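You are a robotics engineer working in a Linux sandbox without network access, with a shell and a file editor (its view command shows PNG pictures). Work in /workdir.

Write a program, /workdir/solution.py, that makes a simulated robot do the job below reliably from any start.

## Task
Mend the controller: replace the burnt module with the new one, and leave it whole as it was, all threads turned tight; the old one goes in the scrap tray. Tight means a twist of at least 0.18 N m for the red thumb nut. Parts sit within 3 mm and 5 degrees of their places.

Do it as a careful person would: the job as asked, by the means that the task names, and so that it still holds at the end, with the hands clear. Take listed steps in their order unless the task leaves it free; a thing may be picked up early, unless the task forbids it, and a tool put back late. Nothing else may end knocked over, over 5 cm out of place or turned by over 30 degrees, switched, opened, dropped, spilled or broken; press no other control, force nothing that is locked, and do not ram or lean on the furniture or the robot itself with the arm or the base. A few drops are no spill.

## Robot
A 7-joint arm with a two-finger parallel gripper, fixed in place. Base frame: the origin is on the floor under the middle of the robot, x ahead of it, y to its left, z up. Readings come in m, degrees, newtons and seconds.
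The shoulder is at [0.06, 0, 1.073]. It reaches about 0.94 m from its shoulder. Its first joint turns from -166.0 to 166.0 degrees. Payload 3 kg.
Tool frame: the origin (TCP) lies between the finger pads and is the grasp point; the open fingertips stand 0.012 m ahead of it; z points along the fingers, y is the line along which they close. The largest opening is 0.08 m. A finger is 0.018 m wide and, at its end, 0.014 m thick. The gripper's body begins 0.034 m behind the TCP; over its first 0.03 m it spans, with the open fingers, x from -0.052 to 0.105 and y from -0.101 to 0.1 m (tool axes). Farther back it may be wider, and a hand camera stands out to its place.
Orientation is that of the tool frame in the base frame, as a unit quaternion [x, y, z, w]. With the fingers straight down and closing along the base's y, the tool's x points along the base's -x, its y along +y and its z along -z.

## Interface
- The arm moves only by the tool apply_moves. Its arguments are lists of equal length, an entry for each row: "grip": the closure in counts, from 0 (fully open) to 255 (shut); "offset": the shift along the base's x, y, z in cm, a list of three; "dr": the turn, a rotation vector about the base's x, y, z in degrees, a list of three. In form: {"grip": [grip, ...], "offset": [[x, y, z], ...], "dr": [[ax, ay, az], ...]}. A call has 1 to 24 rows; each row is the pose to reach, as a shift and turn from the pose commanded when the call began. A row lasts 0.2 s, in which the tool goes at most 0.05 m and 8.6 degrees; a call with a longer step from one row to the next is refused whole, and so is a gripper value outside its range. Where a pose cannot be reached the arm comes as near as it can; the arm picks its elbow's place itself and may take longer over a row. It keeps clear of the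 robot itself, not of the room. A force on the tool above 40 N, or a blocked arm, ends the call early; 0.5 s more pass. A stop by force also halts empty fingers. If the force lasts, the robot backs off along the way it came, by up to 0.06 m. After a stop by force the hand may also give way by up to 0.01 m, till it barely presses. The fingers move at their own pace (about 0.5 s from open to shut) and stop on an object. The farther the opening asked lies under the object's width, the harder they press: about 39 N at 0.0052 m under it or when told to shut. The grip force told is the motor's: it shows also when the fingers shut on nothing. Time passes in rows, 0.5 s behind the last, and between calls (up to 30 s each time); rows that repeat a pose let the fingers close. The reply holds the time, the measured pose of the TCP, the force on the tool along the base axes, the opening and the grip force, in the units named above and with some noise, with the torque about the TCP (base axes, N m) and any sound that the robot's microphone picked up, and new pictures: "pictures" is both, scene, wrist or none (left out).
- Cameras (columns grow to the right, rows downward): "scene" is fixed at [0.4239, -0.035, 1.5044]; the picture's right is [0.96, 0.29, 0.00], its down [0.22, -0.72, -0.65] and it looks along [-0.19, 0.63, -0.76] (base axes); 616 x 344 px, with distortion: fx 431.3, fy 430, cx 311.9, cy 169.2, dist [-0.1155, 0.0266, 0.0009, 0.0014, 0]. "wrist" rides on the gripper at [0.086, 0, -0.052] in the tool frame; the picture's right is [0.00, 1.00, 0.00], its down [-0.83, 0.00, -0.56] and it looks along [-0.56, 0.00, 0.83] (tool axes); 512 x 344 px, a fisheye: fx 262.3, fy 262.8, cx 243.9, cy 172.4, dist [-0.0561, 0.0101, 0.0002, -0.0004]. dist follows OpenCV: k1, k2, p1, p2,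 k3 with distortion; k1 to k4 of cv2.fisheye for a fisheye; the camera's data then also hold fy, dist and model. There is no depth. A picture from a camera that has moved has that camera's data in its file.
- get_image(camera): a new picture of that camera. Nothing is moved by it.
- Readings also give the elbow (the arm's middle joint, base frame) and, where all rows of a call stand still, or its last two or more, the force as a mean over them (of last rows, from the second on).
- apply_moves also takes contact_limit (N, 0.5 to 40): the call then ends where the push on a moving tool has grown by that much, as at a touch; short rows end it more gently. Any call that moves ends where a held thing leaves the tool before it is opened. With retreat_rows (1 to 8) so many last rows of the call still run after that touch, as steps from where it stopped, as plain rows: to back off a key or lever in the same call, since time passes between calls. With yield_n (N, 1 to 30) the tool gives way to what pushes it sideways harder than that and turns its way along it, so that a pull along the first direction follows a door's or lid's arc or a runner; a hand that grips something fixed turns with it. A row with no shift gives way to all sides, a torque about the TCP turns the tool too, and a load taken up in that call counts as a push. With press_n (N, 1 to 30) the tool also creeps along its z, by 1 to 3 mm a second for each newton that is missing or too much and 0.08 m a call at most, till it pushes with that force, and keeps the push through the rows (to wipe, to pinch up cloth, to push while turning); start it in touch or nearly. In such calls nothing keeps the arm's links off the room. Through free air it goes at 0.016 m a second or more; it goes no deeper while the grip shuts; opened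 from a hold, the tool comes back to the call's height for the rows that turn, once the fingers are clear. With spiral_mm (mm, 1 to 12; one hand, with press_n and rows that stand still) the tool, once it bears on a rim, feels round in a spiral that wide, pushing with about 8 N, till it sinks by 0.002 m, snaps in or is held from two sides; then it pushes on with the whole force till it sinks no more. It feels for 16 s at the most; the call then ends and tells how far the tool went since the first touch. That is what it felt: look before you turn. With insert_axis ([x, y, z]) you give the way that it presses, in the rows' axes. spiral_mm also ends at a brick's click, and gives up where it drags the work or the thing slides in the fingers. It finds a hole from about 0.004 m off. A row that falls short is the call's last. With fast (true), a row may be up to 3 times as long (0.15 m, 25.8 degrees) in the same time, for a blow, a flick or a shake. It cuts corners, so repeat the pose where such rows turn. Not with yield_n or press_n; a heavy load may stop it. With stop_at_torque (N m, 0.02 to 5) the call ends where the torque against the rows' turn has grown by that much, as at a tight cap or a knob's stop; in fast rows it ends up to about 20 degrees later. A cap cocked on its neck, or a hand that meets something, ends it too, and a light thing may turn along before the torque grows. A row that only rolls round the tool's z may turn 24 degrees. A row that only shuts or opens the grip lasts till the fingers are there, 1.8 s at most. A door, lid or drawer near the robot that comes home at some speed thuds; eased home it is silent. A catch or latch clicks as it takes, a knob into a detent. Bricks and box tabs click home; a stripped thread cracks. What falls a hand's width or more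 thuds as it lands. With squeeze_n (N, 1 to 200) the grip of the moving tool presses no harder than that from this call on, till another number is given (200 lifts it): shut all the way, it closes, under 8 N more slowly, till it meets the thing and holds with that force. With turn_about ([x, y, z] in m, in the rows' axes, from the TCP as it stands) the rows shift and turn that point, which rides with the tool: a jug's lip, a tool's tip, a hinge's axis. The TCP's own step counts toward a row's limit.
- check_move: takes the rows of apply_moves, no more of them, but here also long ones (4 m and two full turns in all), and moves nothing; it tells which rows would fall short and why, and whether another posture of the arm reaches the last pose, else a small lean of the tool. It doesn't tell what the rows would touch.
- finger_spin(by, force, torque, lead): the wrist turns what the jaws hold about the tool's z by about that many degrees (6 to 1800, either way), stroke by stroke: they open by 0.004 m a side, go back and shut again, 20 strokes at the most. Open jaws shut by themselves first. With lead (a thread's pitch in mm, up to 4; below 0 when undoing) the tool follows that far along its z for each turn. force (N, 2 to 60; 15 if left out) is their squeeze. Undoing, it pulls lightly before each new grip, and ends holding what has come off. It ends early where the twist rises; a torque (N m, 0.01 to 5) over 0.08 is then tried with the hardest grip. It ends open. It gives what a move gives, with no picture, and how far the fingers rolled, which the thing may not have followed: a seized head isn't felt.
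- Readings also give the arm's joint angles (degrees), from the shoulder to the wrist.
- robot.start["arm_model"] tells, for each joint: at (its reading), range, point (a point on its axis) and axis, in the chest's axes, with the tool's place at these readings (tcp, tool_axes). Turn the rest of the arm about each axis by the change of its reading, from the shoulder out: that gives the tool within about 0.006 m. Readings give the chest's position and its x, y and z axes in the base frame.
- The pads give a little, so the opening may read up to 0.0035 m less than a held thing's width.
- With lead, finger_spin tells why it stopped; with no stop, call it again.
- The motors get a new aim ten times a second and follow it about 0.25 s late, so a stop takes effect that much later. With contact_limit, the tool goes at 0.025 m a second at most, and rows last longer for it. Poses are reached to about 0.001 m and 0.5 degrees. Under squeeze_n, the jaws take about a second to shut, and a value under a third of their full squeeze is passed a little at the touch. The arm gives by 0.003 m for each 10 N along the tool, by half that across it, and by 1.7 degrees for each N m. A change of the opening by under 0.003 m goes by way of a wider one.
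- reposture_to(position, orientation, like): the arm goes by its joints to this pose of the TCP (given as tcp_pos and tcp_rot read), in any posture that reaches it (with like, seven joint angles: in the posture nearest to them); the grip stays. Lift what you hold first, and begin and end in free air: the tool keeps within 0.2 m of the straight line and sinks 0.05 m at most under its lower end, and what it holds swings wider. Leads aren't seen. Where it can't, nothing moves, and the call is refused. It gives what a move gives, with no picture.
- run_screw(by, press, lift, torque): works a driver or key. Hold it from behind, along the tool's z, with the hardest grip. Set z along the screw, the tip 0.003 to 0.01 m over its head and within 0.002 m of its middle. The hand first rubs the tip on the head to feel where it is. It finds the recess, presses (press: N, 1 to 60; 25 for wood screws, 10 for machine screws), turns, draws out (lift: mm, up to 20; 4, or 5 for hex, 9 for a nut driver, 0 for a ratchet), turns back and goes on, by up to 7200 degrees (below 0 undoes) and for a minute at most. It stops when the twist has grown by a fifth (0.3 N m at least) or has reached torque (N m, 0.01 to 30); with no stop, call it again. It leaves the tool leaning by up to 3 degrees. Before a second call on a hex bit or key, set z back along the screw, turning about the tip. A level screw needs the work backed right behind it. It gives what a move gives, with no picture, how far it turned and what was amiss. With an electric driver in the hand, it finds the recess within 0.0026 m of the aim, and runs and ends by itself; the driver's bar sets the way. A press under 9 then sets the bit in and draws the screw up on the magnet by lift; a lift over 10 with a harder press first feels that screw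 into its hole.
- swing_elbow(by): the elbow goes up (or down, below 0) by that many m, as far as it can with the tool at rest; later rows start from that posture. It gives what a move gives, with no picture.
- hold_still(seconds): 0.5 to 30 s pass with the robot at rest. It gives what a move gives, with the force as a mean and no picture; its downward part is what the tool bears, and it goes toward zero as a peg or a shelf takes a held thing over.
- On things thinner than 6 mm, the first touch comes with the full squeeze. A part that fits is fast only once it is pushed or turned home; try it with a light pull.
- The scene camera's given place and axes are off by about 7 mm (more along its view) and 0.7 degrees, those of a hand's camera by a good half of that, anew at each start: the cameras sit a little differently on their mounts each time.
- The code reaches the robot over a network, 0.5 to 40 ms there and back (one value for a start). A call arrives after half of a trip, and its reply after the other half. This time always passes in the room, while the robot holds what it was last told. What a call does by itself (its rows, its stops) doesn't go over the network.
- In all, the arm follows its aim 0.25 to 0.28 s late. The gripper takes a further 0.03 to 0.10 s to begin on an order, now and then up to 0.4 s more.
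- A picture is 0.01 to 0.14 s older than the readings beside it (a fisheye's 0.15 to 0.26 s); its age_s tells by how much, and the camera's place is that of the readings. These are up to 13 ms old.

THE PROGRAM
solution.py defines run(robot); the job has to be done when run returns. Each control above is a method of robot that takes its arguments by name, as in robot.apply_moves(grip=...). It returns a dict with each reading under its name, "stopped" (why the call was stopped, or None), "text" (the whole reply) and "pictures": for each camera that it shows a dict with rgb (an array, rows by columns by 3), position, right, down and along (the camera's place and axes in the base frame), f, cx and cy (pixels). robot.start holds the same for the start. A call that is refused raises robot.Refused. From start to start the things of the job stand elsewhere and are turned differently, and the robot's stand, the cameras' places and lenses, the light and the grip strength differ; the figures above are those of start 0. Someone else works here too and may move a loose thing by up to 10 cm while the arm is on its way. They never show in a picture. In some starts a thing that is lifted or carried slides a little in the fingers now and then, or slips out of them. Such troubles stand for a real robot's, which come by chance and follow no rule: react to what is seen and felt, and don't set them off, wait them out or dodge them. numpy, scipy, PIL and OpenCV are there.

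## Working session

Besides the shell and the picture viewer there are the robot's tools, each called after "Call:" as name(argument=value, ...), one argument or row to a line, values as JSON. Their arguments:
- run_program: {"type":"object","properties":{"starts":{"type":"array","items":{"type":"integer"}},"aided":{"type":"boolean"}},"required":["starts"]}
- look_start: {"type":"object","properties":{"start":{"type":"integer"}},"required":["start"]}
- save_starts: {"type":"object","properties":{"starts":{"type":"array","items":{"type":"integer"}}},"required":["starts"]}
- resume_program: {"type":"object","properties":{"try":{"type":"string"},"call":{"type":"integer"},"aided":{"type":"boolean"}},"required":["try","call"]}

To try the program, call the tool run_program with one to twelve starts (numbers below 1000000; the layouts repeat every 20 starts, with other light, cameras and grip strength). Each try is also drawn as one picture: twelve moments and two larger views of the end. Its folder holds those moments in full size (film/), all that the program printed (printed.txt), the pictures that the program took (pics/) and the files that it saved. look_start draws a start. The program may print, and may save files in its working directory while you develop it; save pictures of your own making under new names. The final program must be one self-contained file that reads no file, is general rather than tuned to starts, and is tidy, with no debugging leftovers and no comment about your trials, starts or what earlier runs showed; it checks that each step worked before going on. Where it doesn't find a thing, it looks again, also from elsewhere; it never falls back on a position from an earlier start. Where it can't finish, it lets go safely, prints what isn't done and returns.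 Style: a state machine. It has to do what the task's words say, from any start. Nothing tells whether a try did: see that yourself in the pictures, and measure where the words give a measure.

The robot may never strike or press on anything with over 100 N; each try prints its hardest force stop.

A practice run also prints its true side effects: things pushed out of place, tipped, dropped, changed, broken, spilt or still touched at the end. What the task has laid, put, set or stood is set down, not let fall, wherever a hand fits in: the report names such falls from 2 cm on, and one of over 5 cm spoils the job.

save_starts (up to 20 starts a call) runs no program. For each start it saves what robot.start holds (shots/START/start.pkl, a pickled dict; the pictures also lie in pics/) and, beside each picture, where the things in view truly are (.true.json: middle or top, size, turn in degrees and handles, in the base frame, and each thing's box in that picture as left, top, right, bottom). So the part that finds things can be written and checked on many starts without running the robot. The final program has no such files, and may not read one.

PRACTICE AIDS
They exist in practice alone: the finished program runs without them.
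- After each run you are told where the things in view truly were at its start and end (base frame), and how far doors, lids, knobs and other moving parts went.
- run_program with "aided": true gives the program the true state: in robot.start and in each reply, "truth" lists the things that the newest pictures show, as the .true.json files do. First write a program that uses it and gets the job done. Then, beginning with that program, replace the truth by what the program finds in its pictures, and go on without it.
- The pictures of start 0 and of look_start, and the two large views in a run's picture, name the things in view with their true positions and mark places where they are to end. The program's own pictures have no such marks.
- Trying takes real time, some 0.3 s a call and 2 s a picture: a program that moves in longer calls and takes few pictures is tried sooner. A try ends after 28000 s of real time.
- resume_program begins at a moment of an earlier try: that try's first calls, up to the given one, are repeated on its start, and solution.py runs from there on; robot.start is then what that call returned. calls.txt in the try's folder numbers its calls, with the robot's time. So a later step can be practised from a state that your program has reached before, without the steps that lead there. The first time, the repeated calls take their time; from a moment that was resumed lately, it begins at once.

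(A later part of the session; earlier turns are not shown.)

```bash
cd /workdir && cat src/e_bench.py src/f_plan.py
```

```text
# ------------------------------------------------------------------------------------------- bench

class Thing:
    """Something on the bench, and where it is believed to be."""

    portable, freedom = False, slack(0.01, 0.0003, 0.1, 10)
    lies = [(np.eye(3), range(0, 180, 10))]
    least_share, view_count, view_height = 0.5, 2, 0.15

    def __init__(self, name):
        self.name, self.pose, self.seen = name, None, False

    def boxes(self):
        return [Box(self.pose, *self.bounds)]


class Block(Thing):
    shape, bounds = BLOCK, ([-0.115, -0.05, -BLOCK_HEIGHT], [0.115, 0.05, 0])
    lies = [(np.eye(3), range(-6, 7, 3))]
    view_height = 0.13


class Pad(Thing):
    shape, bounds = PAD, (-PAD.half, PAD.half)


class Tray(Thing):
    shape, bounds = TRAY, (-TRAY.half, TRAY.half)
    floor = -0.0085

    def boxes(self):
        x, y, z = TRAY.half + 0.001
        walls = [Box(self.pose, [s * (x - 0.006), -y, -z], [s * x, y, z]) for s in (-1, 1)]
        return walls + [Box(self.pose, [-x, s * (y - 0.006), -z], [x, s * y, z]) for s in (-1, 1)]

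    def holds(self, part):
        return np.all(np.abs(self.pose.local(part.pose.p)) < TRAY.half - [0.012, 0.012, -0.002])


class Part(Thing):
    """A thing that the robot handles."""

    portable, freedom = True, slack(0.005, 0.004, 8, 10)
    least_share, view_height = 0.62, 0.09
    touch_force = 3.5

    @property
    def tilt(self):
        return angle_between(self.pose.R[:, 2], Z)

    def corners(self, pose):
        return pose.at(lattice(*zip(*self.bounds)))

    def squared(self, hold):
        """A hold after the closing pads have centred the part and turned it square to themselves."""
        k = np.abs(hold.R[1]).argmax()
        return Pose(hold.p * [1, 0, 1], swing(hold.R[:, k], np.sign(hold.R[1, k]) * Y) @ hold.R)


class Nut(Part):
    shape, detail, bounds = NUT, NUT_DETAIL, ([-0.012, -0.012, -0.0104], [0.012, 0.012, 0.0046])
    lies = [(np.eye(3), [0])] + [(turn(X, tilt), range(0, 360, 30)) for tilt in (35, 70)] + [(turn(X, 90), range(0, 180, 30))]
    symmetries = [turn(Z, yaw) for yaw in range(0, 360, 15)]
    tip_levels = (-0.007, -0.0045)
    threaded = tight = crossed = False

    def squared(self, hold):
        return Pose(hold.p * [1, 0, 1], swing(hold.R[:, 2], hold.R[:, 2] * [1, 0, 1]) @ hold.R)

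    def grips(self):
        """Ways to close the fingers on it: the point, the line of closing, the width."""
        axis = self.pose.R[:, 2]
        ways = [turn(Z, yaw) @ X for yaw in range(0, 360, 15)] if abs(axis[2]) > 0.95 else [Z, -Z]
        return [(self.pose.p, unit(np.cross(axis, way)), 0.0255) for way in ways]


class Bar(Part):
    shape, detail, bounds = BAR, BAR_DETAIL, (-BAR.half, BAR.half)
    freedom = slack(0.005, 0.004, 2, 3)
    lies = [(turn(Y, pitch), range(-12, 13, 2)) for pitch in (-12, -8, -4, 0, 4, 8, 12)]
    symmetries = [np.eye(3), turn(Z, 180)]
    least_share, view_height = 0.55, 0.11
    tip_levels, touch_force = (-0.0035,), 7

    def grips(self):
        return [(self.pose.at([side * 0.025, 0, 0]), -side * self.pose.R[:, 1], 0.016) for side in (-1, 1)]


class Module(Part):
    shape, detail, bounds = MODULE, MODULE_DETAIL, ([-0.013, -0.021, -MODULE_Z], [0.013, 0.021, 0.016])
    lies = [(lie, range(0, 180, 15)) for lie in (np.eye(3), turn(Y, 90), turn(X, 90))]
    symmetries = [np.eye(3)]
    view_count, tip_levels = 3, (-0.0055, 0.0)

    def grips(self):
        return [(self.pose.at([0, 0, 0.002]), side * self.pose.R[:, k], 2 * MODULE.half[k])
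                for k in (0, 1) for side in (-1, 1) if abs(self.pose.R[2, k]) < 0.5]


class Bench:
    """All that is known of the things on the bench."""

    def __init__(self):
        self.block, self.tray, self.pad = Block("controller"), Tray("scrap tray"), Pad("foam pad")
        self.nuts, self.bar = [Nut("thumb nut"), Nut("thumb nut")], Bar("clamp bar")
        self.burnt, self.new = Module("burnt module"), Module("new module")
        self.parts = self.nuts + [self.bar, self.burnt, self.new]
        self.socket_x = None
        self.chart_frame, self.bare, self.clutter = Pose(), np.zeros(MAP_SIZE), np.zeros(MAP_SIZE)

    @property
    def frame(self):
        return self.block.pose

    @property
    def level(self):
        return self.frame.p[2] - BLOCK_HEIGHT

    def neighbours(self):
        """The poses of the modules that stay in their sockets."""
        return [self.frame * Pose([x, 0, MODULE_Z]) for x in SOCKET_X if x != self.socket_x]

    def boxes(self, *but):
        """Boxes round everything on the bench but the given things."""
        things = [self.block, self.tray, self.pad] + self.parts
        boxes = [box for thing in things if thing.pose is not None and thing not in but for box in thing.boxes()]
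        boxes += [Box(self.frame, [x - 0.0045, -0.0045, 0], [x + 0.0045, 0.0045, STUD_TOP]) for x in (-STUD_X, STUD_X)]
        boxes += [Box(pose, *Module.bounds) for pose in self.neighbours()]
        return boxes + [Box(self.frame, [-0.0685, -0.0255, 0], [0.0685, 0.0255, 0.005])]

    def on_block(self, pose):
        x, y, z = self.frame.local(pose.p)
        return abs(x) < 0.12 and abs(y) < 0.055 and z > 0.002

    def screens(self, thing):
        return [] if thing is self.block else self.boxes(thing)

    def may_lie_at(self, thing, point):
        """Whether the place is free for a part, and something could bear it there."""
        if not thing.portable:
            return True
        solids = self.block.boxes() + [MODULE.box(pose) for pose in self.neighbours()]
        solids += [part.shape.box(part.pose) for part in self.parts if part.seen and part is not thing]
        if min(box.distance(point) for box in solids) < thing.shape.half.min() - 0.0025:
            return False
        height = point[2] - self.level
        if self.on_block(Pose(point)):
            return height < BLOCK_HEIGHT + 0.06
        return 0 < height < 0.045 and self.lookup(self.clutter, point[None])[0] < 0.05

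    def recognise(self, thing, guess, views):
        """The thing's pose near a guess, trying each way that it can lie; and how well it matches.
        Less of a match is asked where the thing is known to have been left."""
        pieces, screens = [(thing.shape, Pose())], self.screens(thing)

        def attempt(pose, freedom=thing.freedom):
            pose, share = fit(pieces, pose, views, screens, freedom)
            as_left = thing.portable and thing.pose is not None and np.linalg.norm(pose.p - thing.pose.p) < 0.003
            return pose, (share + 0.22 * as_left) * self.may_lie_at(thing, pose.p)

        best = attempt(guess)
        if best[1] < 0.8:
            span = np.arange(-0.015, 0.016, 0.003)
            shifts = lattice(span, span, np.arange(-0.012, 0.013, 0.006) if thing.portable else [0])
            poses = [guess] + [Pose(guess.p, turn(Z, guess.yaw + yaw) @ lie) for lie, yaws in thing.lies for yaw in yaws]
            for found in map(attempt, best_matches(pieces, poses, shifts, views, screens, 6)):
                if found[1] > best[1] + 0.03:
                    best = found
        if thing.portable and angle_between(best[0].R[:, 2], Z) < 8:
            level = attempt(Pose(best[0].p, swing(best[0].R[:, 2], Z) @ best[0].R), slack(0.005, 0.004, 0.01, 10))
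            if level[1] > best[1] - 0.1:
                return level[0], max(level[1], best[1])
        return best

    def shift_block(self, pose):
        """The controller was seen at a new pose; what lies on it has gone along."""
        for part in self.parts:
            if part.pose is not None and self.on_block(part.pose):
                part.pose = pose * self.frame.inverse() * part.pose
        self.block.pose = pose

    def chart(self, views):
        """Maps the bare mat; what hides it behind the controller, such as the leaflet, counts as a steep slope."""
        self.chart_frame = self.frame
        mats = [view.mat.astype(np.float32) for view in views]
        share, _ = overhead_map(views, mats, self.boxes(), self.frame, -BLOCK_HEIGHT)
        self.bare = CELL * ndimage.distance_transform_edt(ndimage.binary_closing(share > 0.3))
        flats = [view.mat | (view.channels["warm"] < np.median(view.channels["warm"][view.mat]) - 0.15) for view in views]
        share, known = overhead_map(views, [flat.astype(np.float32) for flat in flats], self.boxes(), self.frame, -BLOCK_HEIGHT)
        heap = (share < 0.15) & (MAP_Y > 0.055) & ((known > 0) | (MAP_Y > 0.15))
        heap = ndimage.binary_opening(np.pad(heap, 20, mode="edge"), np.ones((13, 13)))[20:-20, 20:-20]
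        self.clutter = ndimage.maximum_filter(1.7 * CELL * np.cumsum(heap, axis=1), (7, 3))

    def lookup(self, chart, points):
        local = self.chart_frame.local(points)
        return ndimage.map_coordinates(chart, [(local[:, 0] - MAP_X[0]) / CELL, (local[:, 1] - MAP_Y[0]) / CELL], order=1, mode="nearest")

    def room(self, points, *but):
        """How far each point is from the bench and from all things but the given ones."""
        height = points[:, 2] - self.level
        heap = self.lookup(self.clutter, points)
        room = np.where(heap > 0.002, 0.5 * (height - heap), height)
        low = height < 0.12
        if low.any():
            room[low] = np.min([room[low]] + [box.distance(points[low]) for box in self.boxes(*but)], axis=0)
        return room

    def hand_room(self, tool, opening, *but):
        points, margins = hand_skin(round(opening, 3))
        return np.min(self.room(tool.at(points), *but) - margins)


# ---------------------------------------------------------------------------------------- planning

LEANS = (0, 3, -3, 7, -7, 14, -14, 22, -22, 30, -30, 38, -38)


class Site:
    """Where a part is to go: its seat in the frame of a base, and how deep it sinks in to get there."""

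    def __init__(self, base, seat, depth=0.0, turns=None):
        self.base, self.seat, self.depth, self.turns = base, seat, depth, turns

    def options(self, part, hold):
        """Poses of the part in the base's frame, each with a cost."""
        return [(0.0, self.seat * Pose(R=R)) for R in self.turns or part.symmetries]


class Rest(Site):
    """A bare spot of the mat, where a part is set down as nearly upright as may be for a better grip."""

    def options(self, part, hold):
        up = hold.R[:, 2]
        upright = np.degrees(np.arctan2(up[0], -up[2]))
        options = []
        for lean, yaw in itertools.product((upright,) + LEANS, range(0, 360, 30)):
            R = turn(Z, yaw) @ DOWN @ turn(Y, -lean) @ hold.R
            tilt = angle_between(R[:, 2], Z)
            if abs(lean) <= 40 and tilt < angle_between(part.pose.R[:, 2], Z) + 3:
                askew = min(abs(wrap(Pose(R=R @ same).yaw)) for same in part.symmetries[:2]) if tilt < 5 else 0
                lowest = part.corners(Pose(R=R))[:, 2].min()
                options.append((tilt / 3 + askew / 45, Pose(self.seat.p - lowest * Z, R)))
        return options


class Planner:
    """Chooses poses of the hand that the arm can take and that keep clear of things."""

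    def __init__(self, arm, bench):
        self.arm, self.bench = arm, bench

    def strain(self, tool):
        """A cost for leaning, and for turning the camera away from the controller's front."""
        if not self.arm.can_take(tool):
            return np.inf
        return angle_between(tool.R[:, 2], -Z) / 10 + abs(wrap(heading(tool) - self.bench.frame.yaw - 90)) / 180

    def crowding(self, tool, opening, part):
        """A cost for coming close to things at this pose and on the way down to it."""
        room = min(self.bench.hand_room(tool.shifted(up * Z), opening, part) for up in (0, 0.008, 0.02))
        return np.inf if room < -0.001 else 800 * max(0, 0.003 - room)

    @staticmethod
    def cheapest(options, further_cost, limit=np.inf):
        """The option with the least total of its listed cost and a further one that is slow to find."""
        best = None
        for cost, option in sorted(options, key=lambda entry: entry[0]):
            if cost >= limit:
                break
            cost += further_cost(option, limit - cost)
            if cost < limit:
                best, limit = option, cost
        return (np.inf if best is None else limit), best

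    def placing(self, part, hold, opening, site, limit=np.inf):
        """The best pose for the held part at a site, in the frame of the site's base: (cost, pose)."""
        def tool(seat):
            return site.base.pose * seat * hold.inverse()

        options = [(cost + self.strain(tool(seat)), seat) for cost, seat in site.options(part, hold)]
        return self.cheapest(options, lambda seat, _: self.crowding(tool(seat), opening, part), limit)

    def grasp(self, part, site):
        """The best way to take a part so that it can go to a site: the tool's pose and opening; or None."""
        options = []
        for (point, closing, width), lean, (rank, tips) in itertools.product(part.grips(), LEANS, enumerate(part.tip_levels)):
            down = unit(closing * closing[2] - Z)
            axis = turn(closing, lean) @ down
            ahead = 0.006 * np.cos(np.radians(lean)) + 0.009 * abs(np.sin(np.radians(lean)))
            tool = Pose(point - 0.006 * axis - (tips + ahead) * down, np.column_stack([np.cross(closing, axis), closing, axis]))
            options.append((self.strain(tool) + 1.5 * rank, (tool, width + 0.010)))

        def further_cost(option, limit):
            tool, opening = option
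            cost = self.crowding(tool, opening, part)
            return cost if cost >= limit else cost + self.placing(part, tool.inverse() * part.pose, opening, site, limit - cost)[0]

        return self.cheapest(options, further_cost)[1]

    def over_stud(self, point):
        """The most upright pose with the tool at a point that the arm can reach."""
        outward = unit((point - self.arm.shoulder) * [1, 1, 0])
        poses = [pointing(point, self.bench.frame.yaw + 90, np.tan(np.radians(lean)) * outward - Z) for lean in np.arange(0, 10, 0.5)]
        return next((pose for pose in poses if self.arm.overreach(pose) <= 0), poses[-1])

    def rest(self):
        """A site on the mat with room all round, near the robot; or None."""
        spots = lattice(np.arange(-0.26, 0.23, 0.02), np.arange(-0.22, 0.12, 0.02), [-BLOCK_HEIGHT])
        points = self.bench.frame.at(spots)
        bare = self.bench.lookup(self.bench.bare, points)
        room = np.min([box.distance(points + 0.055 * Z) for box in self.bench.boxes()], axis=0)
        beyond = np.array([self.arm.overreach(pointing(point, 0)) for point in points])
        merit = 2 * np.minimum(bare, 0.05) + np.minimum(room, 0.11) - np.maximum(beyond + 0.06, 0) - 0.3 * np.maximum(spots[:, 1], 0)
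        merit[bare < 0.028] = -np.inf
        return Rest(self.bench.block, Pose(spots[merit.argmax()])) if np.isfinite(merit.max()) else None

    def lookouts(self, thing, point, count, yaws=None):
        """Poses from which the camera sees a thing at a point well, from different sides."""
        spots = point + lattice(*([-h, 0, h] for h in np.minimum(thing.shape.half, 0.015)))
        screens = self.bench.boxes(thing)
        options = []
        for yaw in self.bench.frame.yaw + 90 + np.arange(0, 360, 20) if yaws is None else yaws:
            for height in thing.view_height + np.arange(0, 0.13, 0.02):
                tool = self.arm.within_reach(pointing(point + height * Z, yaw))
                if self.arm.can_take(tool) and self.bench.hand_room(tool, FULL_OPENING) > 0.02:
                    seen = 1 - hidden(screens, tool.at(self.arm.lens.p), spots).mean()
                    options.append((seen - 0.3 * self.strain(tool) - 2 * height, tool))
                    break
        chosen = []
        while options and len(chosen) < count:
            apart = [min([80] + [abs(wrap(heading(tool) - heading(other))) for other in chosen]) for _, tool in options]
            chosen.append(options.pop(np.argmax([merit + gap / 120 for (merit, _), gap in zip(options, apart)]))[1])
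        chosen.sort(key=self.arm.roll)
        here = self.arm.roll(self.arm.tool)
        return chosen[::-1] if chosen and here > (self.arm.roll(chosen[0]) + self.arm.roll(chosen[-1])) / 2 else chosen

    def route(self, goal, load, hold):
        """Poses from here to the goal: straight, or else over the top at the least height that is clear."""
        start = self.arm.aim
        burden = np.zeros((0, 3)) if load is None else Box(hold, *load.bounds).skin(0.008)

        def room(tool):
            return min([self.bench.hand_room(tool, max(self.arm.opening, self.arm.gap), load)] + list(self.bench.room(tool.at(burden), load)))

        routes = []
        for top in [-np.inf] + list(max(start.p[2], goal.p[2]) + np.array([0, 0.015, 0.03, 0.05, 0.08, 0.12, 0.17])):
            a, b = (self.arm.within_reach(end.shifted((top - end.p[2]) * Z)) if top > end.p[2] else end for end in (start, goal))
            across = self.arm.path(a, b, 0.03)
            clear = min(room(tool) for tool in [a] + self.arm.path(a, b, 0.01))
            rise = [] if a is start else self.arm.path(start, a, 0.02)
            sink = [] if b is goal else self.arm.path(b, goal, 0.02)
            routes.append((clear, rise + rise[-1:] + across + across[-1:] * bool(sink) + sink))
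            if clear > 0.012:
                break
        return max(routes, key=lambda entry: entry[0])[1]
```

```bash
cd /workdir && cat src/g_skills.py src/h_job.py
```

```text
# ------------------------------------------------------------------------------------------ skills

class Worker:
    """Looking, taking and placing, each checked."""

    def __init__(self, robot):
        self.arm, self.bench = Arm(robot), Bench()
        self.planner = Planner(self.arm, self.bench)
        self.mount = Pose()
        self.load = self.hold = self.hold_seen = None

    # Moving

    def check_load(self, stopped=None):
        """Notices that the carried part has left the fingers."""
        if self.load is not None:
            self.load.pose = self.arm.tool * self.hold
            if not self.arm.gripping or "left" in (stopped or ""):
                part, self.load = self.load, None
                part.seen = False
                raise Setback(f"the {part.name} slipped out of the fingers")

    def travel(self, goal):
        stopped = self.arm.follow(self.planner.route(goal, self.load, self.hold), rest=2)
        self.check_load(stopped)
        if stopped and np.linalg.norm(self.arm.tool.p - goal.p) > 0.02:
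            raise Setback(f"the arm stopped on its way: {stopped}")

    def feel(self, way, force, step=0.002):
        """Moves gently until something is touched. Tells whether that happened."""
        stopped = self.arm.shift(way, step, contact_limit=force)
        self.check_load(stopped)
        return stopped is not None

    def approach(self, goal, force):
        """Moves gently to a pose near other things."""
        for _ in range(2):
            stopped = self.arm.move(goal, 0.004, contact_limit=force)
            self.check_load(stopped)
            if not stopped or np.linalg.norm(self.arm.tool.p - goal.p) < 0.003:
                return
        self.rise(0.02)
        raise Setback("something is in the hand's way")

    def rise(self, height):
        self.check_load(self.arm.move(self.arm.within_reach(self.arm.aim.shifted(height * Z)), 0.015))

    # Looking

    def look(self):
        tool = self.arm.tool
        screens = finger_boxes(tool, self.arm.gap + 0.002, 0.002) + [palm_box(tool)]
        return View(self.arm.picture("wrist"), self.mount, screens)

    def look_from(self, poses):
        views = []
        for pose in poses:
            self.travel(pose)
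            views.append(self.look())
            views[-1].screens += self.load.boxes() if self.load else []
        return views

    def survey(self, wide=False):
        """Pictures of the bench round the controller."""
        frame = self.bench.frame
        aims = [(0.17, -0.10, 0), (0, 0, 0), (-0.17, -0.10, 0)]
        if wide:
            aims = [(-0.2, 0.02, -60), (-0.04, 0.03, -70), (0, -0.12, 0), (0.04, 0.03, 70), (0.22, 0.02, 60)]
        return self.look_from([self.arm.aimed_at(frame.at([x, y, 0]), frame.yaw + 90 + yaw, 0.27, 30) for x, y, yaw in aims])

    def still_there(self, thing, views):
        """Follows a small shift of a flat thing. False if it is not where the pictures should show it."""
        screens = self.bench.boxes(thing)
        if sum(len(view.outline(thing.shape, thing.pose, screens)[0]) for view in views) < 25:
            return True
        pose, share = fit([(thing.shape, Pose())], thing.pose, views, screens, slack(0.001, 0.0001, 0.01, 0.5))
        if share >= thing.least_share:
            self.believe(thing, pose)
        return share >= thing.least_share - 0.15

    def believe(self, thing, pose):
        if thing is self.bench.block:
            self.bench.shift_block(pose)
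        thing.pose, thing.seen = pose, True

    def guesses(self, thing, views):
        """Likely poses of a thing in the pictures, the best first."""
        bench, screens = self.bench, self.bench.screens(thing)
        levels = (0.012 - BLOCK_HEIGHT, 0.012, 0.030) if thing.portable else (-BLOCK_HEIGHT - thing.bounds[0][2],)
        found = [entry for level in levels for entry in likely_poses(thing.shape, views, screens, bench.frame, level, 8)]
        found = [(contrast, pose) for contrast, pose in found if bench.may_lie_at(thing, pose.p)]
        ranked = []
        for contrast, pose in sorted(found, key=lambda entry: -entry[0])[:8]:
            if thing is bench.block and pose.R[:, 0] @ bench.frame.R[:, 0] < 0:
                pose = pose * Pose(R=turn(Z, 180))
            pose, share = bench.recognise(thing, pose, views)
            if all(np.linalg.norm(pose.p - other.p) > 0.02 or share > merit for merit, other in ranked):
                ranked.append((share, pose))
        return sorted(ranked, key=lambda entry: -entry[0])

    def inspect(self, thing, guess):
        """Looks closely at a guessed pose. Tells whether the thing is there."""
        thing.seen = False
        views = self.look_from(self.planner.lookouts(thing, guess.p, thing.view_count))
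        if not views:
            return False
        before = self.bench.frame
        if thing is not self.bench.block and not self.still_there(self.bench.block, views):
            self.bench.block.seen = False
        if self.bench.on_block(guess):
            guess = self.bench.frame * before.inverse() * guess
        pose, share = self.bench.recognise(thing, guess, views)
        if share < thing.least_share:
            return False
        self.believe(thing, self.facing(thing, pose, views) if thing is self.bench.new else pose)
        return True

    def facing(self, module, pose, views):
        """Tells a module's two ends apart by its tabs, looking along it if need be."""
        screens = self.bench.boxes(module)
        evidence = tab_evidence(pose, views, screens)
        if abs(evidence) < 0.4:
            views = views + self.look_from(self.planner.lookouts(module, pose.p, 2, pose.yaw + np.array([80, 100, -80, -100])))
            evidence = tab_evidence(pose, views, screens)
        return pose if evidence >= 0 else pose * Pose(R=turn(Z, 180))

    def locate(self, thing):
        """Finds a thing: where it is believed to be, or else anywhere on the bench."""
        if thing.pose is not None and self.inspect(thing, thing.pose):
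            return
        views = []
        for wide in (False, True):
            views += self.survey(wide)
            if any(self.inspect(thing, guess) for _, guess in self.guesses(thing, views)[:3]):
                return
        raise Setback(f"the {thing.name} was not found")

    # Handling

    def take_hold(self, part, expected):
        """Records how the part lies in the closed fingers."""
        tool = self.arm.tool
        self.load, self.hold = part, part.squared(tool.inverse() * expected)
        seen, _ = find_in_hand(part.detail, tool * self.hold, self.look(), tool.R)
        self.hold_seen = tool.inverse() * seen
        if np.linalg.norm(self.hold_seen.p - self.hold.p) > 0.004 or angle_between(self.hold_seen.R[:, 2], self.hold.R[:, 2]) > 4:
            self.hold = self.hold_seen

    def check_hold(self):
        """Looks at the carried part and follows a slide in the fingers. Gives the picture."""
        tool, view = self.arm.tool, self.look()
        seen, strength = find_in_hand(self.load.detail, tool * self.hold_seen, view, tool.R)
        seen = tool.inverse() * seen
        shift = (seen.p - self.hold_seen.p) * [1, 0, 1]
        if strength > 0.3 and (np.linalg.norm(shift) > 0.0013 or angle_between(seen.R[:, 2], self.hold_seen.R[:, 2]) > 2.6):
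            self.hold, self.hold_seen = Pose(self.hold.p + shift, seen.R @ self.hold_seen.R.T @ self.hold.R), seen
        self.check_load()
        return view

    def close_in(self, part, tool, opening):
        """Brings the open fingers round a part, with a last look on the way."""
        self.travel(self.arm.within_reach(tool.shifted(0.045 * Z)))
        self.arm.set_jaws(opening)
        views, screens = [self.look()], self.bench.boxes(part)
        if len(views[0].outline(part.shape, part.pose, screens)[0]) > 20:
            pose, share = fit([(part.shape, Pose())], part.pose, views, screens, slack(0.0005, 0.0001, 0.1, 1))
            if share < 0.25 or np.linalg.norm(pose.p - part.pose.p) > 0.003:
                part.seen = False
                raise Setback(f"the {part.name} is no longer where it was")
        above = tool.shifted(-0.020 * tool.R[:, 2])
        for goal, within in ((above, 0.0012), (tool, 0.0007)):
            self.approach(goal, 6)
            self.arm.settle(goal, within)

    def take(self, part, site):
        """Picks a part up so that it can go to the site. False if there is no such grip."""
        grasp = self.planner.grasp(part, site)
        if grasp is None:
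            return False
        tool, opening = grasp
        self.close_in(part, tool, opening)
        self.arm.set_jaws(0.0)
        if not self.arm.gripping or abs(self.arm.gap + 0.010 - opening) > 0.005:
            self.arm.set_jaws(opening)
            raise Setback(f"the fingers did not close on the {part.name}")
        self.take_hold(part, part.pose)
        self.lift()
        return True

    def lift(self):
        goal = self.arm.tool.p[2] + 0.024
        for _ in range(3):
            if not self.feel((goal - self.arm.tool.p[2]) * Z, 12, 0.004):
                self.check_hold()
                return
        self.release()
        raise Setback("the part is caught")

    def release(self):
        part, self.load = self.load, None
        part.pose, part.seen = self.arm.tool * self.hold, False
        self.arm.set_jaws(min(self.arm.gap + 0.009, FULL_OPENING))
        return part

    def line_up(self, site):
        """Brings the carried part over its site, looking at both on the way. Gives its seat."""
        seat = None
        for height in (0.030, 0.006):
            for _ in range(3):
                hold = self.hold
                _, seat = self.planner.placing(self.load, hold, self.arm.gap + 0.009, site)
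                if seat is None:
                    return None
                goal = (site.base.pose * seat * hold.inverse()).shifted((site.depth + height) * Z)
                if height > 0.01 or np.linalg.norm((goal.p - self.arm.tool.p)[:2]) > 0.01:
                    self.travel(goal)
                else:
                    self.approach(goal, 8)
                if not self.still_there(site.base, [self.check_hold()]):
                    site.base.seen = False
                    raise Setback(f"the {site.base.name} is no longer where it was")
                if self.hold is hold:
                    break
        goal = (site.base.pose * seat * self.hold.inverse()).shifted((site.depth + 0.004) * Z)
        self.arm.settle(goal, 0.0005 if site.depth else 0.0012, self.load.shape.half.max())
        self.check_load()
        return site.base.pose * seat

    def set_down(self, site):
        """Lowers the carried part to its site by touch and lets go. False if it cannot go there as it is held."""
        part = self.load
        seat = self.line_up(site)
        if seat is None:
            return False

        def too_high():
            return (self.arm.tool * self.hold).p[2] - seat.p[2]

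        allowed = 0.0022 if site.depth else 0.004
        for _ in range(3):
            before = too_high()
            touched = self.feel(-(before + 0.006) * Z, part.touch_force)
            if touched and (too_high() < allowed or before - too_high() < 0.001):
                break
        if too_high() > allowed:
            self.check_hold()
        if too_high() > allowed and site.depth:
            self.arm.press_down(6, **({"spiral_mm": 4} if too_high() > site.depth - 0.003 else {}))
            self.check_load()
        if too_high() > allowed + 0.001:
            self.rise(0.02)
            raise Setback(f"the {part.name} did not go down into its place")
        self.release()
        return True

    def carry(self, part, site):
        """Takes a part to a site; or to a rest on the mat, if it needs another grip first."""
        if self.load is None:
            self.locate(part)
            if not self.take(part, site):
                site = self.resting_place()
                if not self.take(part, site):
                    raise Setback(f"there is no room to grip the {part.name}")
        if not self.set_down(site) and not self.set_down(self.resting_place()):
            raise Setback(f"there is no room to set the {part.name} down")
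        self.withdraw()

    def resting_place(self):
        self.bench.chart(self.survey())
        site = self.planner.rest()
        if site is None:
            raise Setback("there is no bare spot on the mat")
        return site

    def withdraw(self):
        self.arm.shift(-0.022 * self.arm.tool.R[:, 2], 0.008)
        self.rise(0.02)


# --------------------------------------------------------------------------------------------- job

THREAD_PITCH_MM, TIGHT_TORQUE = 1.0, 0.27
PARKING_Y = -0.035
NUT_FOOT, NUT_START, NUT_ENTRY = 0.0104, 0.0058, 0.0042


class State(Enum):
    FIND_CONTROLLER = "find the controller"
    SURVEY_BENCH = "look over the bench"
    FIND_THING = "find a thing"
    UNSCREW_NUT = "unscrew a thumb nut"
    PARK_NUT = "put a thumb nut aside"
    PARK_BAR = "put the clamp bar aside"
    SCRAP_MODULE = "put the burnt module in the scrap tray"
    FIT_MODULE = "fit the new module"
    LAY_BAR = "lay the clamp bar on its studs"
    START_NUT = "put a thumb nut on its stud"
    TIGHTEN_NUT = "tighten a thumb nut"
    CHECK_WORK = "check the work"
    DONE = "done"


class Repair(Worker):
    """The state machine. Each state does one step; what is then known of the parts decides the next."""

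    MOST_STEPS, MOST_SETBACKS_IN_A_ROW = 110, 7

    def __init__(self, robot):
        super().__init__(robot)
        self.calibrated = self.surveyed = self.checked = False
        self.first_views = []
        self.actions = {
            State.FIND_CONTROLLER: self.find_controller, State.SURVEY_BENCH: self.survey_bench, State.FIND_THING: self.locate,
            State.UNSCREW_NUT: self.unscrew_nut, State.PARK_NUT: self.park_nut, State.PARK_BAR: self.park_bar,
            State.SCRAP_MODULE: self.scrap_module, State.FIT_MODULE: self.fit_module, State.LAY_BAR: self.lay_bar,
            State.START_NUT: self.start_nut, State.TIGHTEN_NUT: self.tighten_nut, State.CHECK_WORK: self.check_work}

    def run(self):
        setbacks = 0
        for _ in range(self.MOST_STEPS):
            state, thing = self.next_state()
            if state is State.DONE:
                print("Done: the new module is in, both nuts are tight and the burnt module is in the tray.")
                return
            self.checked = False
            try:
                self.actions[state](thing)
                setbacks = setbacks if state in (State.SURVEY_BENCH, State.FIND_THING) else 0
            except (Setback, self.arm.robot.Refused) as trouble:
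                print(f"Could not {state.value} this time: {trouble}.")
                setbacks, self.surveyed = setbacks + 1, self.load is not None
                if setbacks >= self.MOST_SETBACKS_IN_A_ROW:
                    break
        self.give_up()

    # What is where

    def sits_at(self, part, place, within, height, tilt):
        miss = self.bench.frame.local(part.pose.p) - place
        return part is not self.load and np.linalg.norm(miss[:2]) < within and abs(miss[2]) < height and part.tilt < tilt

    def stud_under(self, nut):
        return next((x for x in (-STUD_X, STUD_X) if self.sits_at(nut, [x, 0, NUT_Z + 0.003], 0.003, 0.0052, 12)), None)

    def parking_under(self, nut):
        return next((x for x in (-STUD_X, STUD_X) if self.sits_at(nut, [x, PARKING_Y, NUT_FOOT], 0.006, 0.003, 10)), None)

    def bar_at(self, place, within, height, tilt):
        askew = abs((self.bench.bar.pose.yaw - self.bench.frame.yaw + 90) % 180 - 90)
        return self.sits_at(self.bench.bar, place, within, height, tilt) and askew < 4

    def bar_on_studs(self):
        return self.bar_at([0, 0, BAR_Z], 0.003, 0.0022, 3)

    def bar_out_of_the_way(self):
        bar = self.bench.bar
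        return self.bar_at([0, PARKING_Y, 0.020], 0.008, 0.004, 5) or (bar is not self.load and not self.bench.on_block(bar.pose))

    def burnt_in_tray(self):
        return self.bench.burnt is not self.load and self.bench.tray.holds(self.bench.burnt)

    def new_in_socket(self):
        new = self.bench.new
        askew = abs(wrap(new.pose.yaw - self.bench.frame.yaw))
        return self.sits_at(new, [self.bench.socket_x, 0, MODULE_Z], 0.003, 0.0022, 6) and askew < 5

    def next_state(self):
        bench = self.bench
        if not self.calibrated:
            return State.FIND_CONTROLLER, None
        if not self.surveyed and bench.block.seen:
            return State.SURVEY_BENCH, None
        for thing in [bench.block, bench.tray] + bench.parts:
            if not thing.seen and thing is not self.load:
                return State.FIND_THING, thing
        nuts = sorted(bench.nuts, key=lambda nut: nut is not self.load)
        swapped = self.new_in_socket()
        for nut in nuts:
            if nut.threaded and not (swapped and self.bar_on_studs() and not nut.crossed):
                if self.load is None:
                    return State.UNSCREW_NUT, nut
        if not swapped and self.load not in (bench.burnt, bench.new):
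            if not self.bar_out_of_the_way():
                loose = [nut for nut in nuts if self.parking_under(nut) is None]
                return (State.PARK_NUT, loose[0]) if loose and self.load is not bench.bar else (State.PARK_BAR, bench.bar)
        if not self.burnt_in_tray() and self.load in (None, bench.burnt):
            return State.SCRAP_MODULE, bench.burnt
        if not swapped:
            return State.FIT_MODULE, bench.new
        if not self.bar_on_studs() and self.load in (None, bench.bar):
            return State.LAY_BAR, bench.bar
        for nut in sorted(nuts, key=lambda nut: (nut is not self.load, self.stud_under(nut) is None)):
            if not nut.tight:
                return (State.START_NUT if self.stud_under(nut) is None else State.TIGHTEN_NUT), nut
        return (State.DONE if self.checked else State.CHECK_WORK), None

    # The states

    def sight_controller(self):
        """The controller's rough pose, from either camera, with the hand moved about if need be."""
        home = self.arm.tool
        for angle in (0, 35, -35, 70, -70):
            if angle:
                about = Pose(self.arm.shoulder, turn(Z, angle))
                self.arm.move(Pose(about.at(home.p - about.p), about.R @ home.R), rest=2)
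            for camera in ("scene", "wrist"):
                pose = spot_controller(View(self.arm.picture(camera)), self.arm.shoulder)
                if pose is not None:
                    return pose
        raise Setback("it is not in sight")

    def find_controller(self, _):
        bench, arm = self.bench, self.arm
        rough = self.sight_controller()
        arm.move(arm.aimed_at(rough.p, rough.yaw + 90, 0.32, 28), rest=2)
        views = [self.look()]
        frame = spot_controller(views[0], arm.shoulder)
        if frame is None:
            raise Setback("the hand's camera does not see it")
        self.assume_closed(frame)
        bench.chart(views)
        front = frame.yaw + 90
        poses = [arm.aimed_at(frame.p, front + yaw, distance, tilt) for yaw, distance, tilt in ((-70, 0.23, 34), (0, 0.20, 18), (80, 0.23, 34), (0, 0.18, 48))]
        poses += [arm.within_reach(pointing(frame.at([x, -0.005, 0.078]), front)) for x in (-0.07, 0.07)]
        views += self.look_from(poses)
        frame, self.mount, share = calibrate(WHOLE_CONTROLLER, frame, views, controller_screens(frame))
        if share < 0.6:
            raise Setback("its pictures do not agree")
        self.assume_closed(frame)
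        warmth = [surface_warmth(frame * Pose([x, 0, MODULE_Z]), views, bench.bar.boxes()) for x in SOCKET_X]
        bench.socket_x = SOCKET_X[int(np.argmax(warmth))]
        self.believe(bench.burnt, frame * Pose([bench.socket_x, 0, MODULE_Z]))
        self.first_views, self.calibrated = views[:5], True

    def survey_bench(self, _):
        bench = self.bench
        views, self.first_views = self.first_views + self.survey(), []
        if not self.still_there(bench.block, views):
            bench.block.seen = False
            return
        for thing in (bench.tray, bench.pad) + (bench.new,) * (bench.new.pose is None):
            for share, pose in self.guesses(thing, views)[:1]:
                if share > thing.least_share:
                    thing.pose = pose
        bench.chart(views)
        self.surveyed = True

    def assume_closed(self, frame):
        bench = self.bench
        bench.block.pose, bench.block.seen = frame, True
        self.believe(bench.bar, frame * Pose([0, 0, BAR_Z]))
        for nut, x in zip(bench.nuts, (-STUD_X, STUD_X)):
            self.believe(nut, frame * Pose([x, 0, NUT_Z]))
            nut.threaded = True

    def enclose_nut(self, nut):
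        """Sets the open fingers round a nut on its stud, on the stud's axis."""
        x, height = self.stud_under(nut), self.bench.frame.local(nut.pose.p)[2]
        if x is None:
            nut.threaded = nut.tight = nut.crossed = False
            raise Setback("it is not on a stud")
        self.close_in(nut, self.planner.over_stud(self.bench.frame.at([x, 0, height + 0.005])), 0.040)

    def unscrew_nut(self, nut):
        self.locate(nut)
        self.enclose_nut(nut)
        below = nut.pose.p - self.arm.tool.p
        nut.tight = nut.seen = False
        for attempt in range(7):
            harder = {"force": 20} if attempt < 4 else {"force": 35, "torque": 0.6}
            self.arm.spin(by=-1800, lead=-THREAD_PITCH_MM, **harder)
            if self.arm.gripping:
                nut.threaded = nut.crossed = False
                self.take_hold(nut, Pose(self.arm.tool.p + below, nut.pose.R))
                self.hold = Pose([*self.hold.p[:2], self.hold_seen.p[2]], self.hold.R)
                self.lift()
                return
        self.withdraw()
        raise Setback("it does not come off")

    def free_end(self, nut, taken):
        """The end of the controller nearest to a nut, of those that the other nut has not taken."""
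        other = taken(next(other for other in self.bench.nuts if other is not nut))
        return -other if other is not None else np.copysign(STUD_X, self.bench.frame.local(nut.pose.p)[0])

    def park_nut(self, nut):
        self.carry(nut, Site(self.bench.block, Pose([self.free_end(nut, self.parking_under), PARKING_Y, NUT_FOOT])))

    def park_bar(self, bar):
        self.carry(bar, Site(self.bench.block, Pose([0, PARKING_Y, 0.020])))

    def scrap_module(self, burnt):
        tray = self.bench.tray
        if self.load is None:
            self.locate(tray)
        turns = [turn(Z, yaw) for yaw in range(0, 360, 15)]
        self.carry(burnt, Site(tray, Pose([0, 0, tray.floor + MODULE_Z]), turns=turns))

    def fit_module(self, new):
        self.carry(new, Site(self.bench.block, Pose([self.bench.socket_x, 0, MODULE_Z]), 0.005))

    def lay_bar(self, bar):
        self.carry(bar, Site(self.bench.block, Pose([0, 0, BAR_Z]), STUD_TOP - BAR_Z + 0.005))

    def start_nut(self, nut):
        self.carry(nut, Site(self.bench.block, Pose([self.free_end(nut, self.stud_under), 0, NUT_Z + NUT_START]), NUT_ENTRY))

    def tighten_nut(self, nut):
        self.enclose_nut(nut)
        nut.threaded, nut.seen = True, False
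        for _ in range(5):
            stopped = self.arm.spin(by=1800, lead=THREAD_PITCH_MM, force=20, torque=TIGHT_TORQUE)
            if stopped:
                break
        self.arm.set_jaws(0.045)
        self.withdraw()
        nut.pose = self.bench.frame * Pose([self.stud_under(nut), 0, NUT_Z])
        self.locate(nut)
        nut.crossed = self.bench.frame.local(nut.pose.p)[2] > NUT_Z + 0.002
        nut.tight = "torque" in stopped and not nut.crossed
        if not nut.tight:
            raise Setback("it did not come down tight on the bar")

    def check_work(self, _):
        self.locate(self.bench.tray)
        self.locate(self.bench.burnt)
        self.clear_hands()
        self.checked = True

    def clear_hands(self):
        frame = self.bench.frame
        self.travel(self.arm.aimed_at(frame.p, frame.yaw + 90, 0.3, 30))

    def give_up(self):
        state, _ = self.next_state()
        print(f"Not finished. The step that is due: {state.value}.")
        try:
            if self.load is not None and not self.set_down(self.resting_place()):
                raise Setback("no room")
        except (Setback, self.arm.robot.Refused):
            if self.load is not None:
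                self.arm.shift(-0.3 * Z, 0.004, contact_limit=4)
                self.release()
        self.withdraw()
        self.rise(0.08)


def run(robot):
    Repair(robot).run()
```

```bash
cd /workdir && cat build.py dbg_tail.py ed.py rl.py && cat tlib.py | head -80 && ls && ls runs | tail -30
```

```text
import sys,glob
s=''.join(open(f).read() for f in sorted(glob.glob('src/[a-y]_*.py')))
open('lib.py','w').write(s)
if len(sys.argv)>1:
    if sys.argv[1]!='final': s+=''.join(open(f).read() for f in sys.argv[1:])
    open('solution.py','w').write(s)


# ===== development harness (not part of the final program) =====
import pickle, time as _time, traceback
np.set_printoptions(precision=1, suppress=True, linewidth=250)
_T = {"truth": [], "n": 0, "job": None}
def log(*a):
    with open("log.txt", "a") as f: print(*a, file=f)
_SKIP = ('chest', 'elbow', 'tcp_', 'time', 'ft_f', 'torque:', 'finger_gap', 'grasp', 'joint angles', 'stops so', 'joints allow', 'mean force')
class Spy:
    def __init__(s, r): s.r = r; s.start = r.start; s.Refused = r.Refused
    def __getattr__(s, name):
        def call(**kw):
            rep = getattr(s.r, name)(**kw); job = _T["job"]
            if rep.get("truth"): _T["truth"] = rep["truth"]
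            if name == "get_image":
                cam = kw["camera"]; P = dict(rep["pictures"][cam]); rd = job.arm.reading
                P.update(tcp_pos=rd["tcp_pos"], tcp_rot=rd["tcp_rot"], truth=rep.get("truth"), gap=rd["finger_gap"], mount=(job.mount.p, job.mount.R),
                         beliefs=[None if t.pose is None else (t.pose.p, t.pose.R) for t in [job.bench.block, job.bench.tray, job.bench.pad] + job.bench.parts], socket=job.bench.socket_x)
                pickle.dump(P, open("x%03d.pkl" % _T["n"], "wb")); log("      pic", _T["n"]); _T["n"] += 1
            else:
                T = Pose(rep["tcp_pos"], Rotation.from_quat(rep["tcp_rot"]).as_matrix()); fr = job.bench.block.pose or Pose()
                extra = " | ".join(x for x in rep["text"].split("\n") if not x.startswith(_SKIP))
                opts = {k: v for k, v in kw.items() if k not in ("grip", "offset", "dr")}
                log("      %s t=%.0f" % (name[:5], rep["time"]), fr.local(T.p) * 1e3, "yaw %.1f lean %.1f" % (wrap(heading(T) - fr.yaw - 90), angle_between(T.R[:, 2], -Z)), "F", rep["ft_force"], "gap %.1f/%.0f" % (rep["finger_gap"] * 1e3, rep["grasp_force"]), "q7 %.0f" % rep["joint angles"][6], opts or "", extra[:170])
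            return rep
        return call
_NAMES = {"thumb nut": ("red thumb nut", 0.0029), "clamp bar": ("clamp bar", 0), "burnt module": ("burnt module", -0.0021), "new module": ("new module", -0.0021), "scrap tray": ("scrap tray", 0), "foam pad": ("pink foam pad", 0), "controller": ("heater controller block", 0.003)}
def _versus(thing, pose):
    name, dz = _NAMES[thing.name]
    tr = [t for t in _T["truth"] if t["name"] == name and "centre" in t]
    fr = _T["job"].bench.frame
    out = "%s at %s yaw %.1f tilt %.1f" % (thing.name, fr.local(pose.p) * 1e3, wrap(pose.yaw - fr.yaw), angle_between(pose.R[:, 2], Z))
    if tr:
        t = min(tr, key=lambda t: np.linalg.norm(t["centre"] - pose.p))
        out += " ERR %s dyaw %.1f true tilt %s" % ((pose.p - t["centre"] - dz * pose.R[:, 2]) @ fr.R * 1e3, wrap(pose.yaw - t["yaw"]), t.get("tilt"))
    return out
def _wrap(owner, name, after):
    old = getattr(owner, name) if not isinstance(owner, dict) else owner[name]
    def new(*a, **k):
        t = _time.time(); r = old(*a, **k); after(r, a, _time.time() - t); return r
    if isinstance(owner, dict): owner[name] = new
    else: setattr(owner, name, new)
_wrap(Bench, "recognise", lambda r, a, t: log("    recognise %.2f" % r[1], _versus(a[1], r[0]), "(%d views, %.1fs)" % (len(a[3]), t)))
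_wrap(globals(), "calibrate", lambda r, a, t: log("  calibrate %.2f" % r[2], r[0].p * 1e3, "%.2f" % r[0].yaw, r[1].p * 1e3))
_wrap(globals(), "tab_evidence", lambda r, a, t: log("    tabs %.2f" % r))
_wrap(globals(), "find_in_hand", lambda r, a, t: log("    in hand %.2f" % r[1], "shift", (r[0].p - a[1].p) @ a[3] * 1e3, "pitch %.1f" % np.degrees(Rotation.from_matrix(r[0].R @ a[1].R.T).as_rotvec() @ a[3][:, 1]), _versus(_T["job"].load, r[0])))
_wrap(Worker, "check_hold", lambda r, a, t: log("    hold", a[0].hold.p * 1e3, _versus(a[0].load, a[0].load.pose)))
_wrap(Worker, "inspect", lambda r, a, t: log("  inspect", r, _versus(a[1], a[1].pose) if r else a[1].name))
_wrap(Worker, "release", lambda r, a, t: log("  release", _versus(r, r.pose)))
_wrap(Planner, "grasp", lambda r, a, t: log("  grasp", a[1].name, type(a[2]).__name__, r and (a[0].bench.frame.local(r[0].p) * 1e3, "yaw %.0f lean %.0f open %.3f room %.1f" % (wrap(heading(r[0]) - a[0].bench.frame.yaw - 90), angle_between(r[0].R[:, 2], -Z), r[1], 1e3 * a[0].bench.hand_room(r[0], r[1], a[1]))), "%.1fs" % t))
_wrap(Repair, "next_state", lambda r, a, t: log("STATE t=%.0f" % a[0].arm.reading["time"], r[0].name, r[1] and r[1].name))
_fit = fit
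def fit(pieces, pose, views, screens, freedom, *a, **k):
    r = _fit(pieces, pose, views, screens, freedom, *a, **k)
    if freedom[0] <= 0.001: log("    refit %.2f" % r[1], pieces[0][0].half * 2e3, (r[0].p - pose.p) @ _T["job"].bench.frame.R * 1e3, "%.2f" % wrap(r[0].yaw - pose.yaw))
    return r
_print = print
def print(*a, **k):
    _print(*a, **k)
    if "file" not in k: log("PRINT", *a)
def run(robot):
    job = _T["job"] = Repair(Spy(robot))
    try: job.run()
    except Exception:
        log(traceback.format_exc()); raise
def sub(f,a,b,n=1):
    s=open(f).read(); assert s.count(a)>=1,(f,a); assert n==0 or s.count(a)==n,(f,a,s.count(a)); open(f,'w').write(s.replace(a,b))
def cut(f,a,b,new=''):
    s=open(f).read(); i=s.index(a); j=s.index(b,i) if b else len(s); open(f,'w').write(s[:i]+new+s[j:])
A,B,C,D,Ee,F,G,H=['/workdir/src/'+x for x in 'a_geometry.py b_vision.py c_search.py d_arm.py e_bench.py f_plan.py g_skills.py h_job.py'.split()]
T='/workdir/dbg_tail.py'
from tlib import *
def P_(run,n): return pickle.load(open('runs/%s/x%03d.pkl'%(run,n),'rb'))
def view_(P):
    T=tool(P); return View(P,Pose(*P['mount']),finger_boxes(T,P['gap']+0.002,0.002)+[palm_box(T)])
def bench_(P):
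    b=Bench()
    for t,x in zip([b.block,b.tray,b.pad]+b.parts,P['beliefs']): t.pose=None if x is None else Pose(*x)
    b.socket_x=P['socket']; return b
def true_(P,name,near=None,dz=0):
    c=[t for t in P['truth'] if t['name']==name and 'centre' in t]
    if not c: return None
    t=min(c,key=lambda t:0 if near is None else np.linalg.norm(t['centre']-near))
    return Pose(np.array(t['centre'])+dz*Z,turn(Z,t['yaw']))
def wdraw(v,pieces,pose,half=90,scale=2.2,centre=None,col=(0,255,255)):
    x,y=np.round(v.project(pose.p if centre is None else centre)).astype(int)
    M=np.array([[scale,0,(half-x)*scale],[0,scale,(half-y)*scale]],float)
    im=cv2.warpAffine(v.rgb,M,(int(2*half*scale),int(2*half*scale)),flags=cv2.INTER_CUBIC)
    im=(255*(np.clip(im,0,255)/255.)**0.7).astype(np.uint8)
    if pieces:
        for p in v.project(wireframe(pieces,pose,v)[0]): cv2.circle(im,tuple(np.round(p*scale+M[:,2]).astype(int)),1,col,-1)
    return im
from lib import *
from geo import load,save
from dbg import tile
import pickle,time
from types import SimpleNamespace as NS
np.set_printoptions(precision=2,suppress=True,linewidth=220)
def tool(P): return Pose(P['tcp_pos'],Rotation.from_quat(P['tcp_rot']).as_matrix())
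def fingers(T,gap):
    out=[]
    for s in(-1,1):
        h=gap/2
        out+=[Box(T,[-.010,s*h,-.012],[.010,s*(h+.016),.013]),Box(T,[-.012,s*(h+.004),-.024],[.012,s*(h+.028),-.008]),Box(T,[-.014,s*(h+.010),-.036],[.014,s*(h+.044),-.020])]
    return out+[Box(T,[-.032,-.101,-.1],[.032,.101,-.034])]
def draw(v,shape,pose,scr=(),half=70,scale=3,centre=None):
    x,y=np.round(v.project(pose.p if centre is None else centre)).astype(int)
    M=np.array([[scale,0,(half-x)*scale],[0,scale,(half-y)*scale]],float)
    im=cv2.warpAffine(v.rgb,M,(int(2*half*scale),int(2*half*scale)),flags=cv2.INTER_CUBIC)
    im=(255*(np.clip(im,0,255)/255.)**0.7).astype(np.uint8)
    pts,px,_=v.outline(shape,pose,scr); e,pl,_=v.edges(shape,pose,scr,2)
    s=e-v.camera.p; ok=e[np.abs(np.sum(pl*unit(s),1))*v.focal[0]<1] if len(e) else e
    for p in px: cv2.circle(im,tuple(np.round(p*scale+M[:,2]).astype(int)),1,(255,0,255),-1)
    for p in v.project(ok): cv2.circle(im,tuple(np.round(p*scale+M[:,2]).astype(int)),1,(0,255,255),-1)
    return im
def rounded(x,y,r,n=4):
    pts=[]
    for k,(sx,sy) in enumerate([(1,1),(-1,1),(-1,-1),(1,-1)]):
        for a in np.radians(90*k+np.linspace(0,90,n)): pts.append([sx*(x/2-r)+r*np.cos(a),sy*(y/2-r)+r*np.sin(a)])
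    return np.array(pts)
build.py
cal.pkl
cal005.pkl
dbg.py
dbg_tail.py
ed.py
ev.py
exp_tail.py
explib.py
geo.py
lib.py
mont.py
pics
rl.py
runs
shots
solution.py
src
st.py
start0
t1.py
t2.py
t3.py
t4.py
t5.py
t6.py
t7.py
t8.py
t9.py
t_cal.py
t_cal2.py
t_mod0.py
tlib.py
u1.py
u2.py
u3.py
u4.py
u5.py
u6.py
v
vis.py
005_start1
005_start12
005_start16
005_start17
005_start2
005_start3
005_start4
005_start6
005_start7
005_start8
005_start9
006_start5
007_start5
008_start0
008_start1
008_start2
008_start5
009_start5
010_start1017
010_start103
010_start1120
010_start1221
010_start204
010_start306
010_start407
010_start508
010_start609
010_start712
010_start815
010_start916
```

```bash
cd /workdir && cat st.py ev.py; cat exp_tail.py; ls runs/010_204* | head -20; sed -n 1,60p runs/010_1221/log.txt 2>/dev/null
```

```text
import sys,glob,re
# print the set-down sequences of a state
state=sys.argv[2]
for f in sorted(glob.glob('runs/%s*/log.txt'%sys.argv[1])):
    L=open(f).read().split('\n'); on=False; last=''; out=[]
    for l in L:
        if l.startswith('STATE'):
            if out: print(f[5:-8],' | '.join(out))
            out=[]; on=state in l
        if not on: continue
        if l.startswith('    hold'): last=re.search(r'ERR (\[.*?\])',l); last=last and re.sub(r'\s+',' ',last.group(1))
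        m=re.match(r"      apply t=(\d+) \[(.*?)\].*F \[(.*?)\].*q7 \S+ (\{.*?\})(.*)",l)
        if m and ("3.5" in m.group(4) or "limit': 7" in m.group(4) or 'press' in m.group(4)):
            p=re.sub(r'\s+',' ',m.group(2).strip())
            out.append(('SPIRAL ' if 'spiral' in m.group(4) else 'PRESS ' if 'press' in m.group(4) else '')+'t%s [%s] %s'%(m.group(1),p,(re.search(r'touch: (\[.*?\])',l) or [0,''])[1] if 'press' in m.group(4) else ('stop' if 'stopped' in m.group(5) else 'free')))
        if l.startswith('  release'): out.append('REL z=%s ERR %s'%(re.search(r'at \[(.*?)\]',l).group(1).split()[2],re.sub(r'\s+',' ',(re.search(r'ERR (\[.*?\])',l) or [0,''])[1])))
        if l.startswith('PRINT'): out.append(l[-40:])
import sys,glob,pickle,re
from rl import *
# true motion of things relative to the tool (held) or bench between pictures
for d in sorted(glob.glob('runs/%s*'%sys.argv[1])):
    last={}; out=[]
    for f in sorted(glob.glob(d+'/x*.pkl')):
        P=pickle.load(open(f,'rb')); T=tool(P); n=int(f[-7:-4])
        tr=[t for t in P['truth'] or [] if 'centre' in t and t['name'] in('new module','burnt module','scrap tray','pink foam pad','heater controller block','clamp bar','red thumb nut')]
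        for t in tr:
            c=np.array(t['centre']); k=t['name']; loc=T.local(c)
            held=P['gap']<0.0365 and abs(loc[1])<0.003 and abs(loc[2])<0.025 and abs(loc[0])<0.04
            if k=='red thumb nut' and not held: continue
            if k in last:
                c0,loc0,held0,n0,tilt0=last[k]
                if held and held0 and n-n0<=4 and np.linalg.norm(loc-loc0)>0.0022: out.append('p%d %s slid %s'%(n,k,(loc-loc0)*1e3))
                if not held and not held0 and np.linalg.norm(c-c0)>0.006 and k!='red thumb nut': out.append('p%d-%d %s moved %s'%(n0,n,k,(c-c0)*1e3))
            last[k]=(c,loc,held,n,t.get('tilt'))
    print(d[5:],'; '.join(out)[:600])

import pickle
def run(robot):
    rng=np.random.default_rng(1); out=[]
    def go(kind,offs,**k):
        r=robot.apply_moves(grip=[0]*len(offs),offset=[(100*np.array(o)).tolist() for o in offs],dr=[[0,0,0]]*len(offs),**k)
        out.append((kind,np.array(offs[-1]),np.array(r['tcp_pos']),np.array(r['tcp_rot']),r['time']))
    go('init',[[0.03*k,0.015*k,-0.012*k] for k in range(1,9)])
    for size in (0.0002,0.0005,0.001,0.003,0.01):
        for i in range(8):
            d=unit(rng.normal(size=3))*size
            go('tiny %g'%size,[d,d]); go('tiny %g'%size,[-d,-d])
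    for i in range(6):
        go('down',[[0,0,-0.002*k] for k in (1,2,3,4,5,5)],contact_limit=4); go('up',[[0,0,0.01]]*2)
    for i in range(6):
        go('down rest',[[0,0,-0.002*k] for k in (1,2,3,4,5,5,5,5,5,5)]); go('still',[[0,0,0]]*3); go('up',[[0,0,0.01]]*2)
    for i in range(12): go('step down',[[0,0,-0.001]]*2)
    pickle.dump(out,open('moves.pkl','wb'))ls: cannot access 'runs/010_204*': No such file or directory
```

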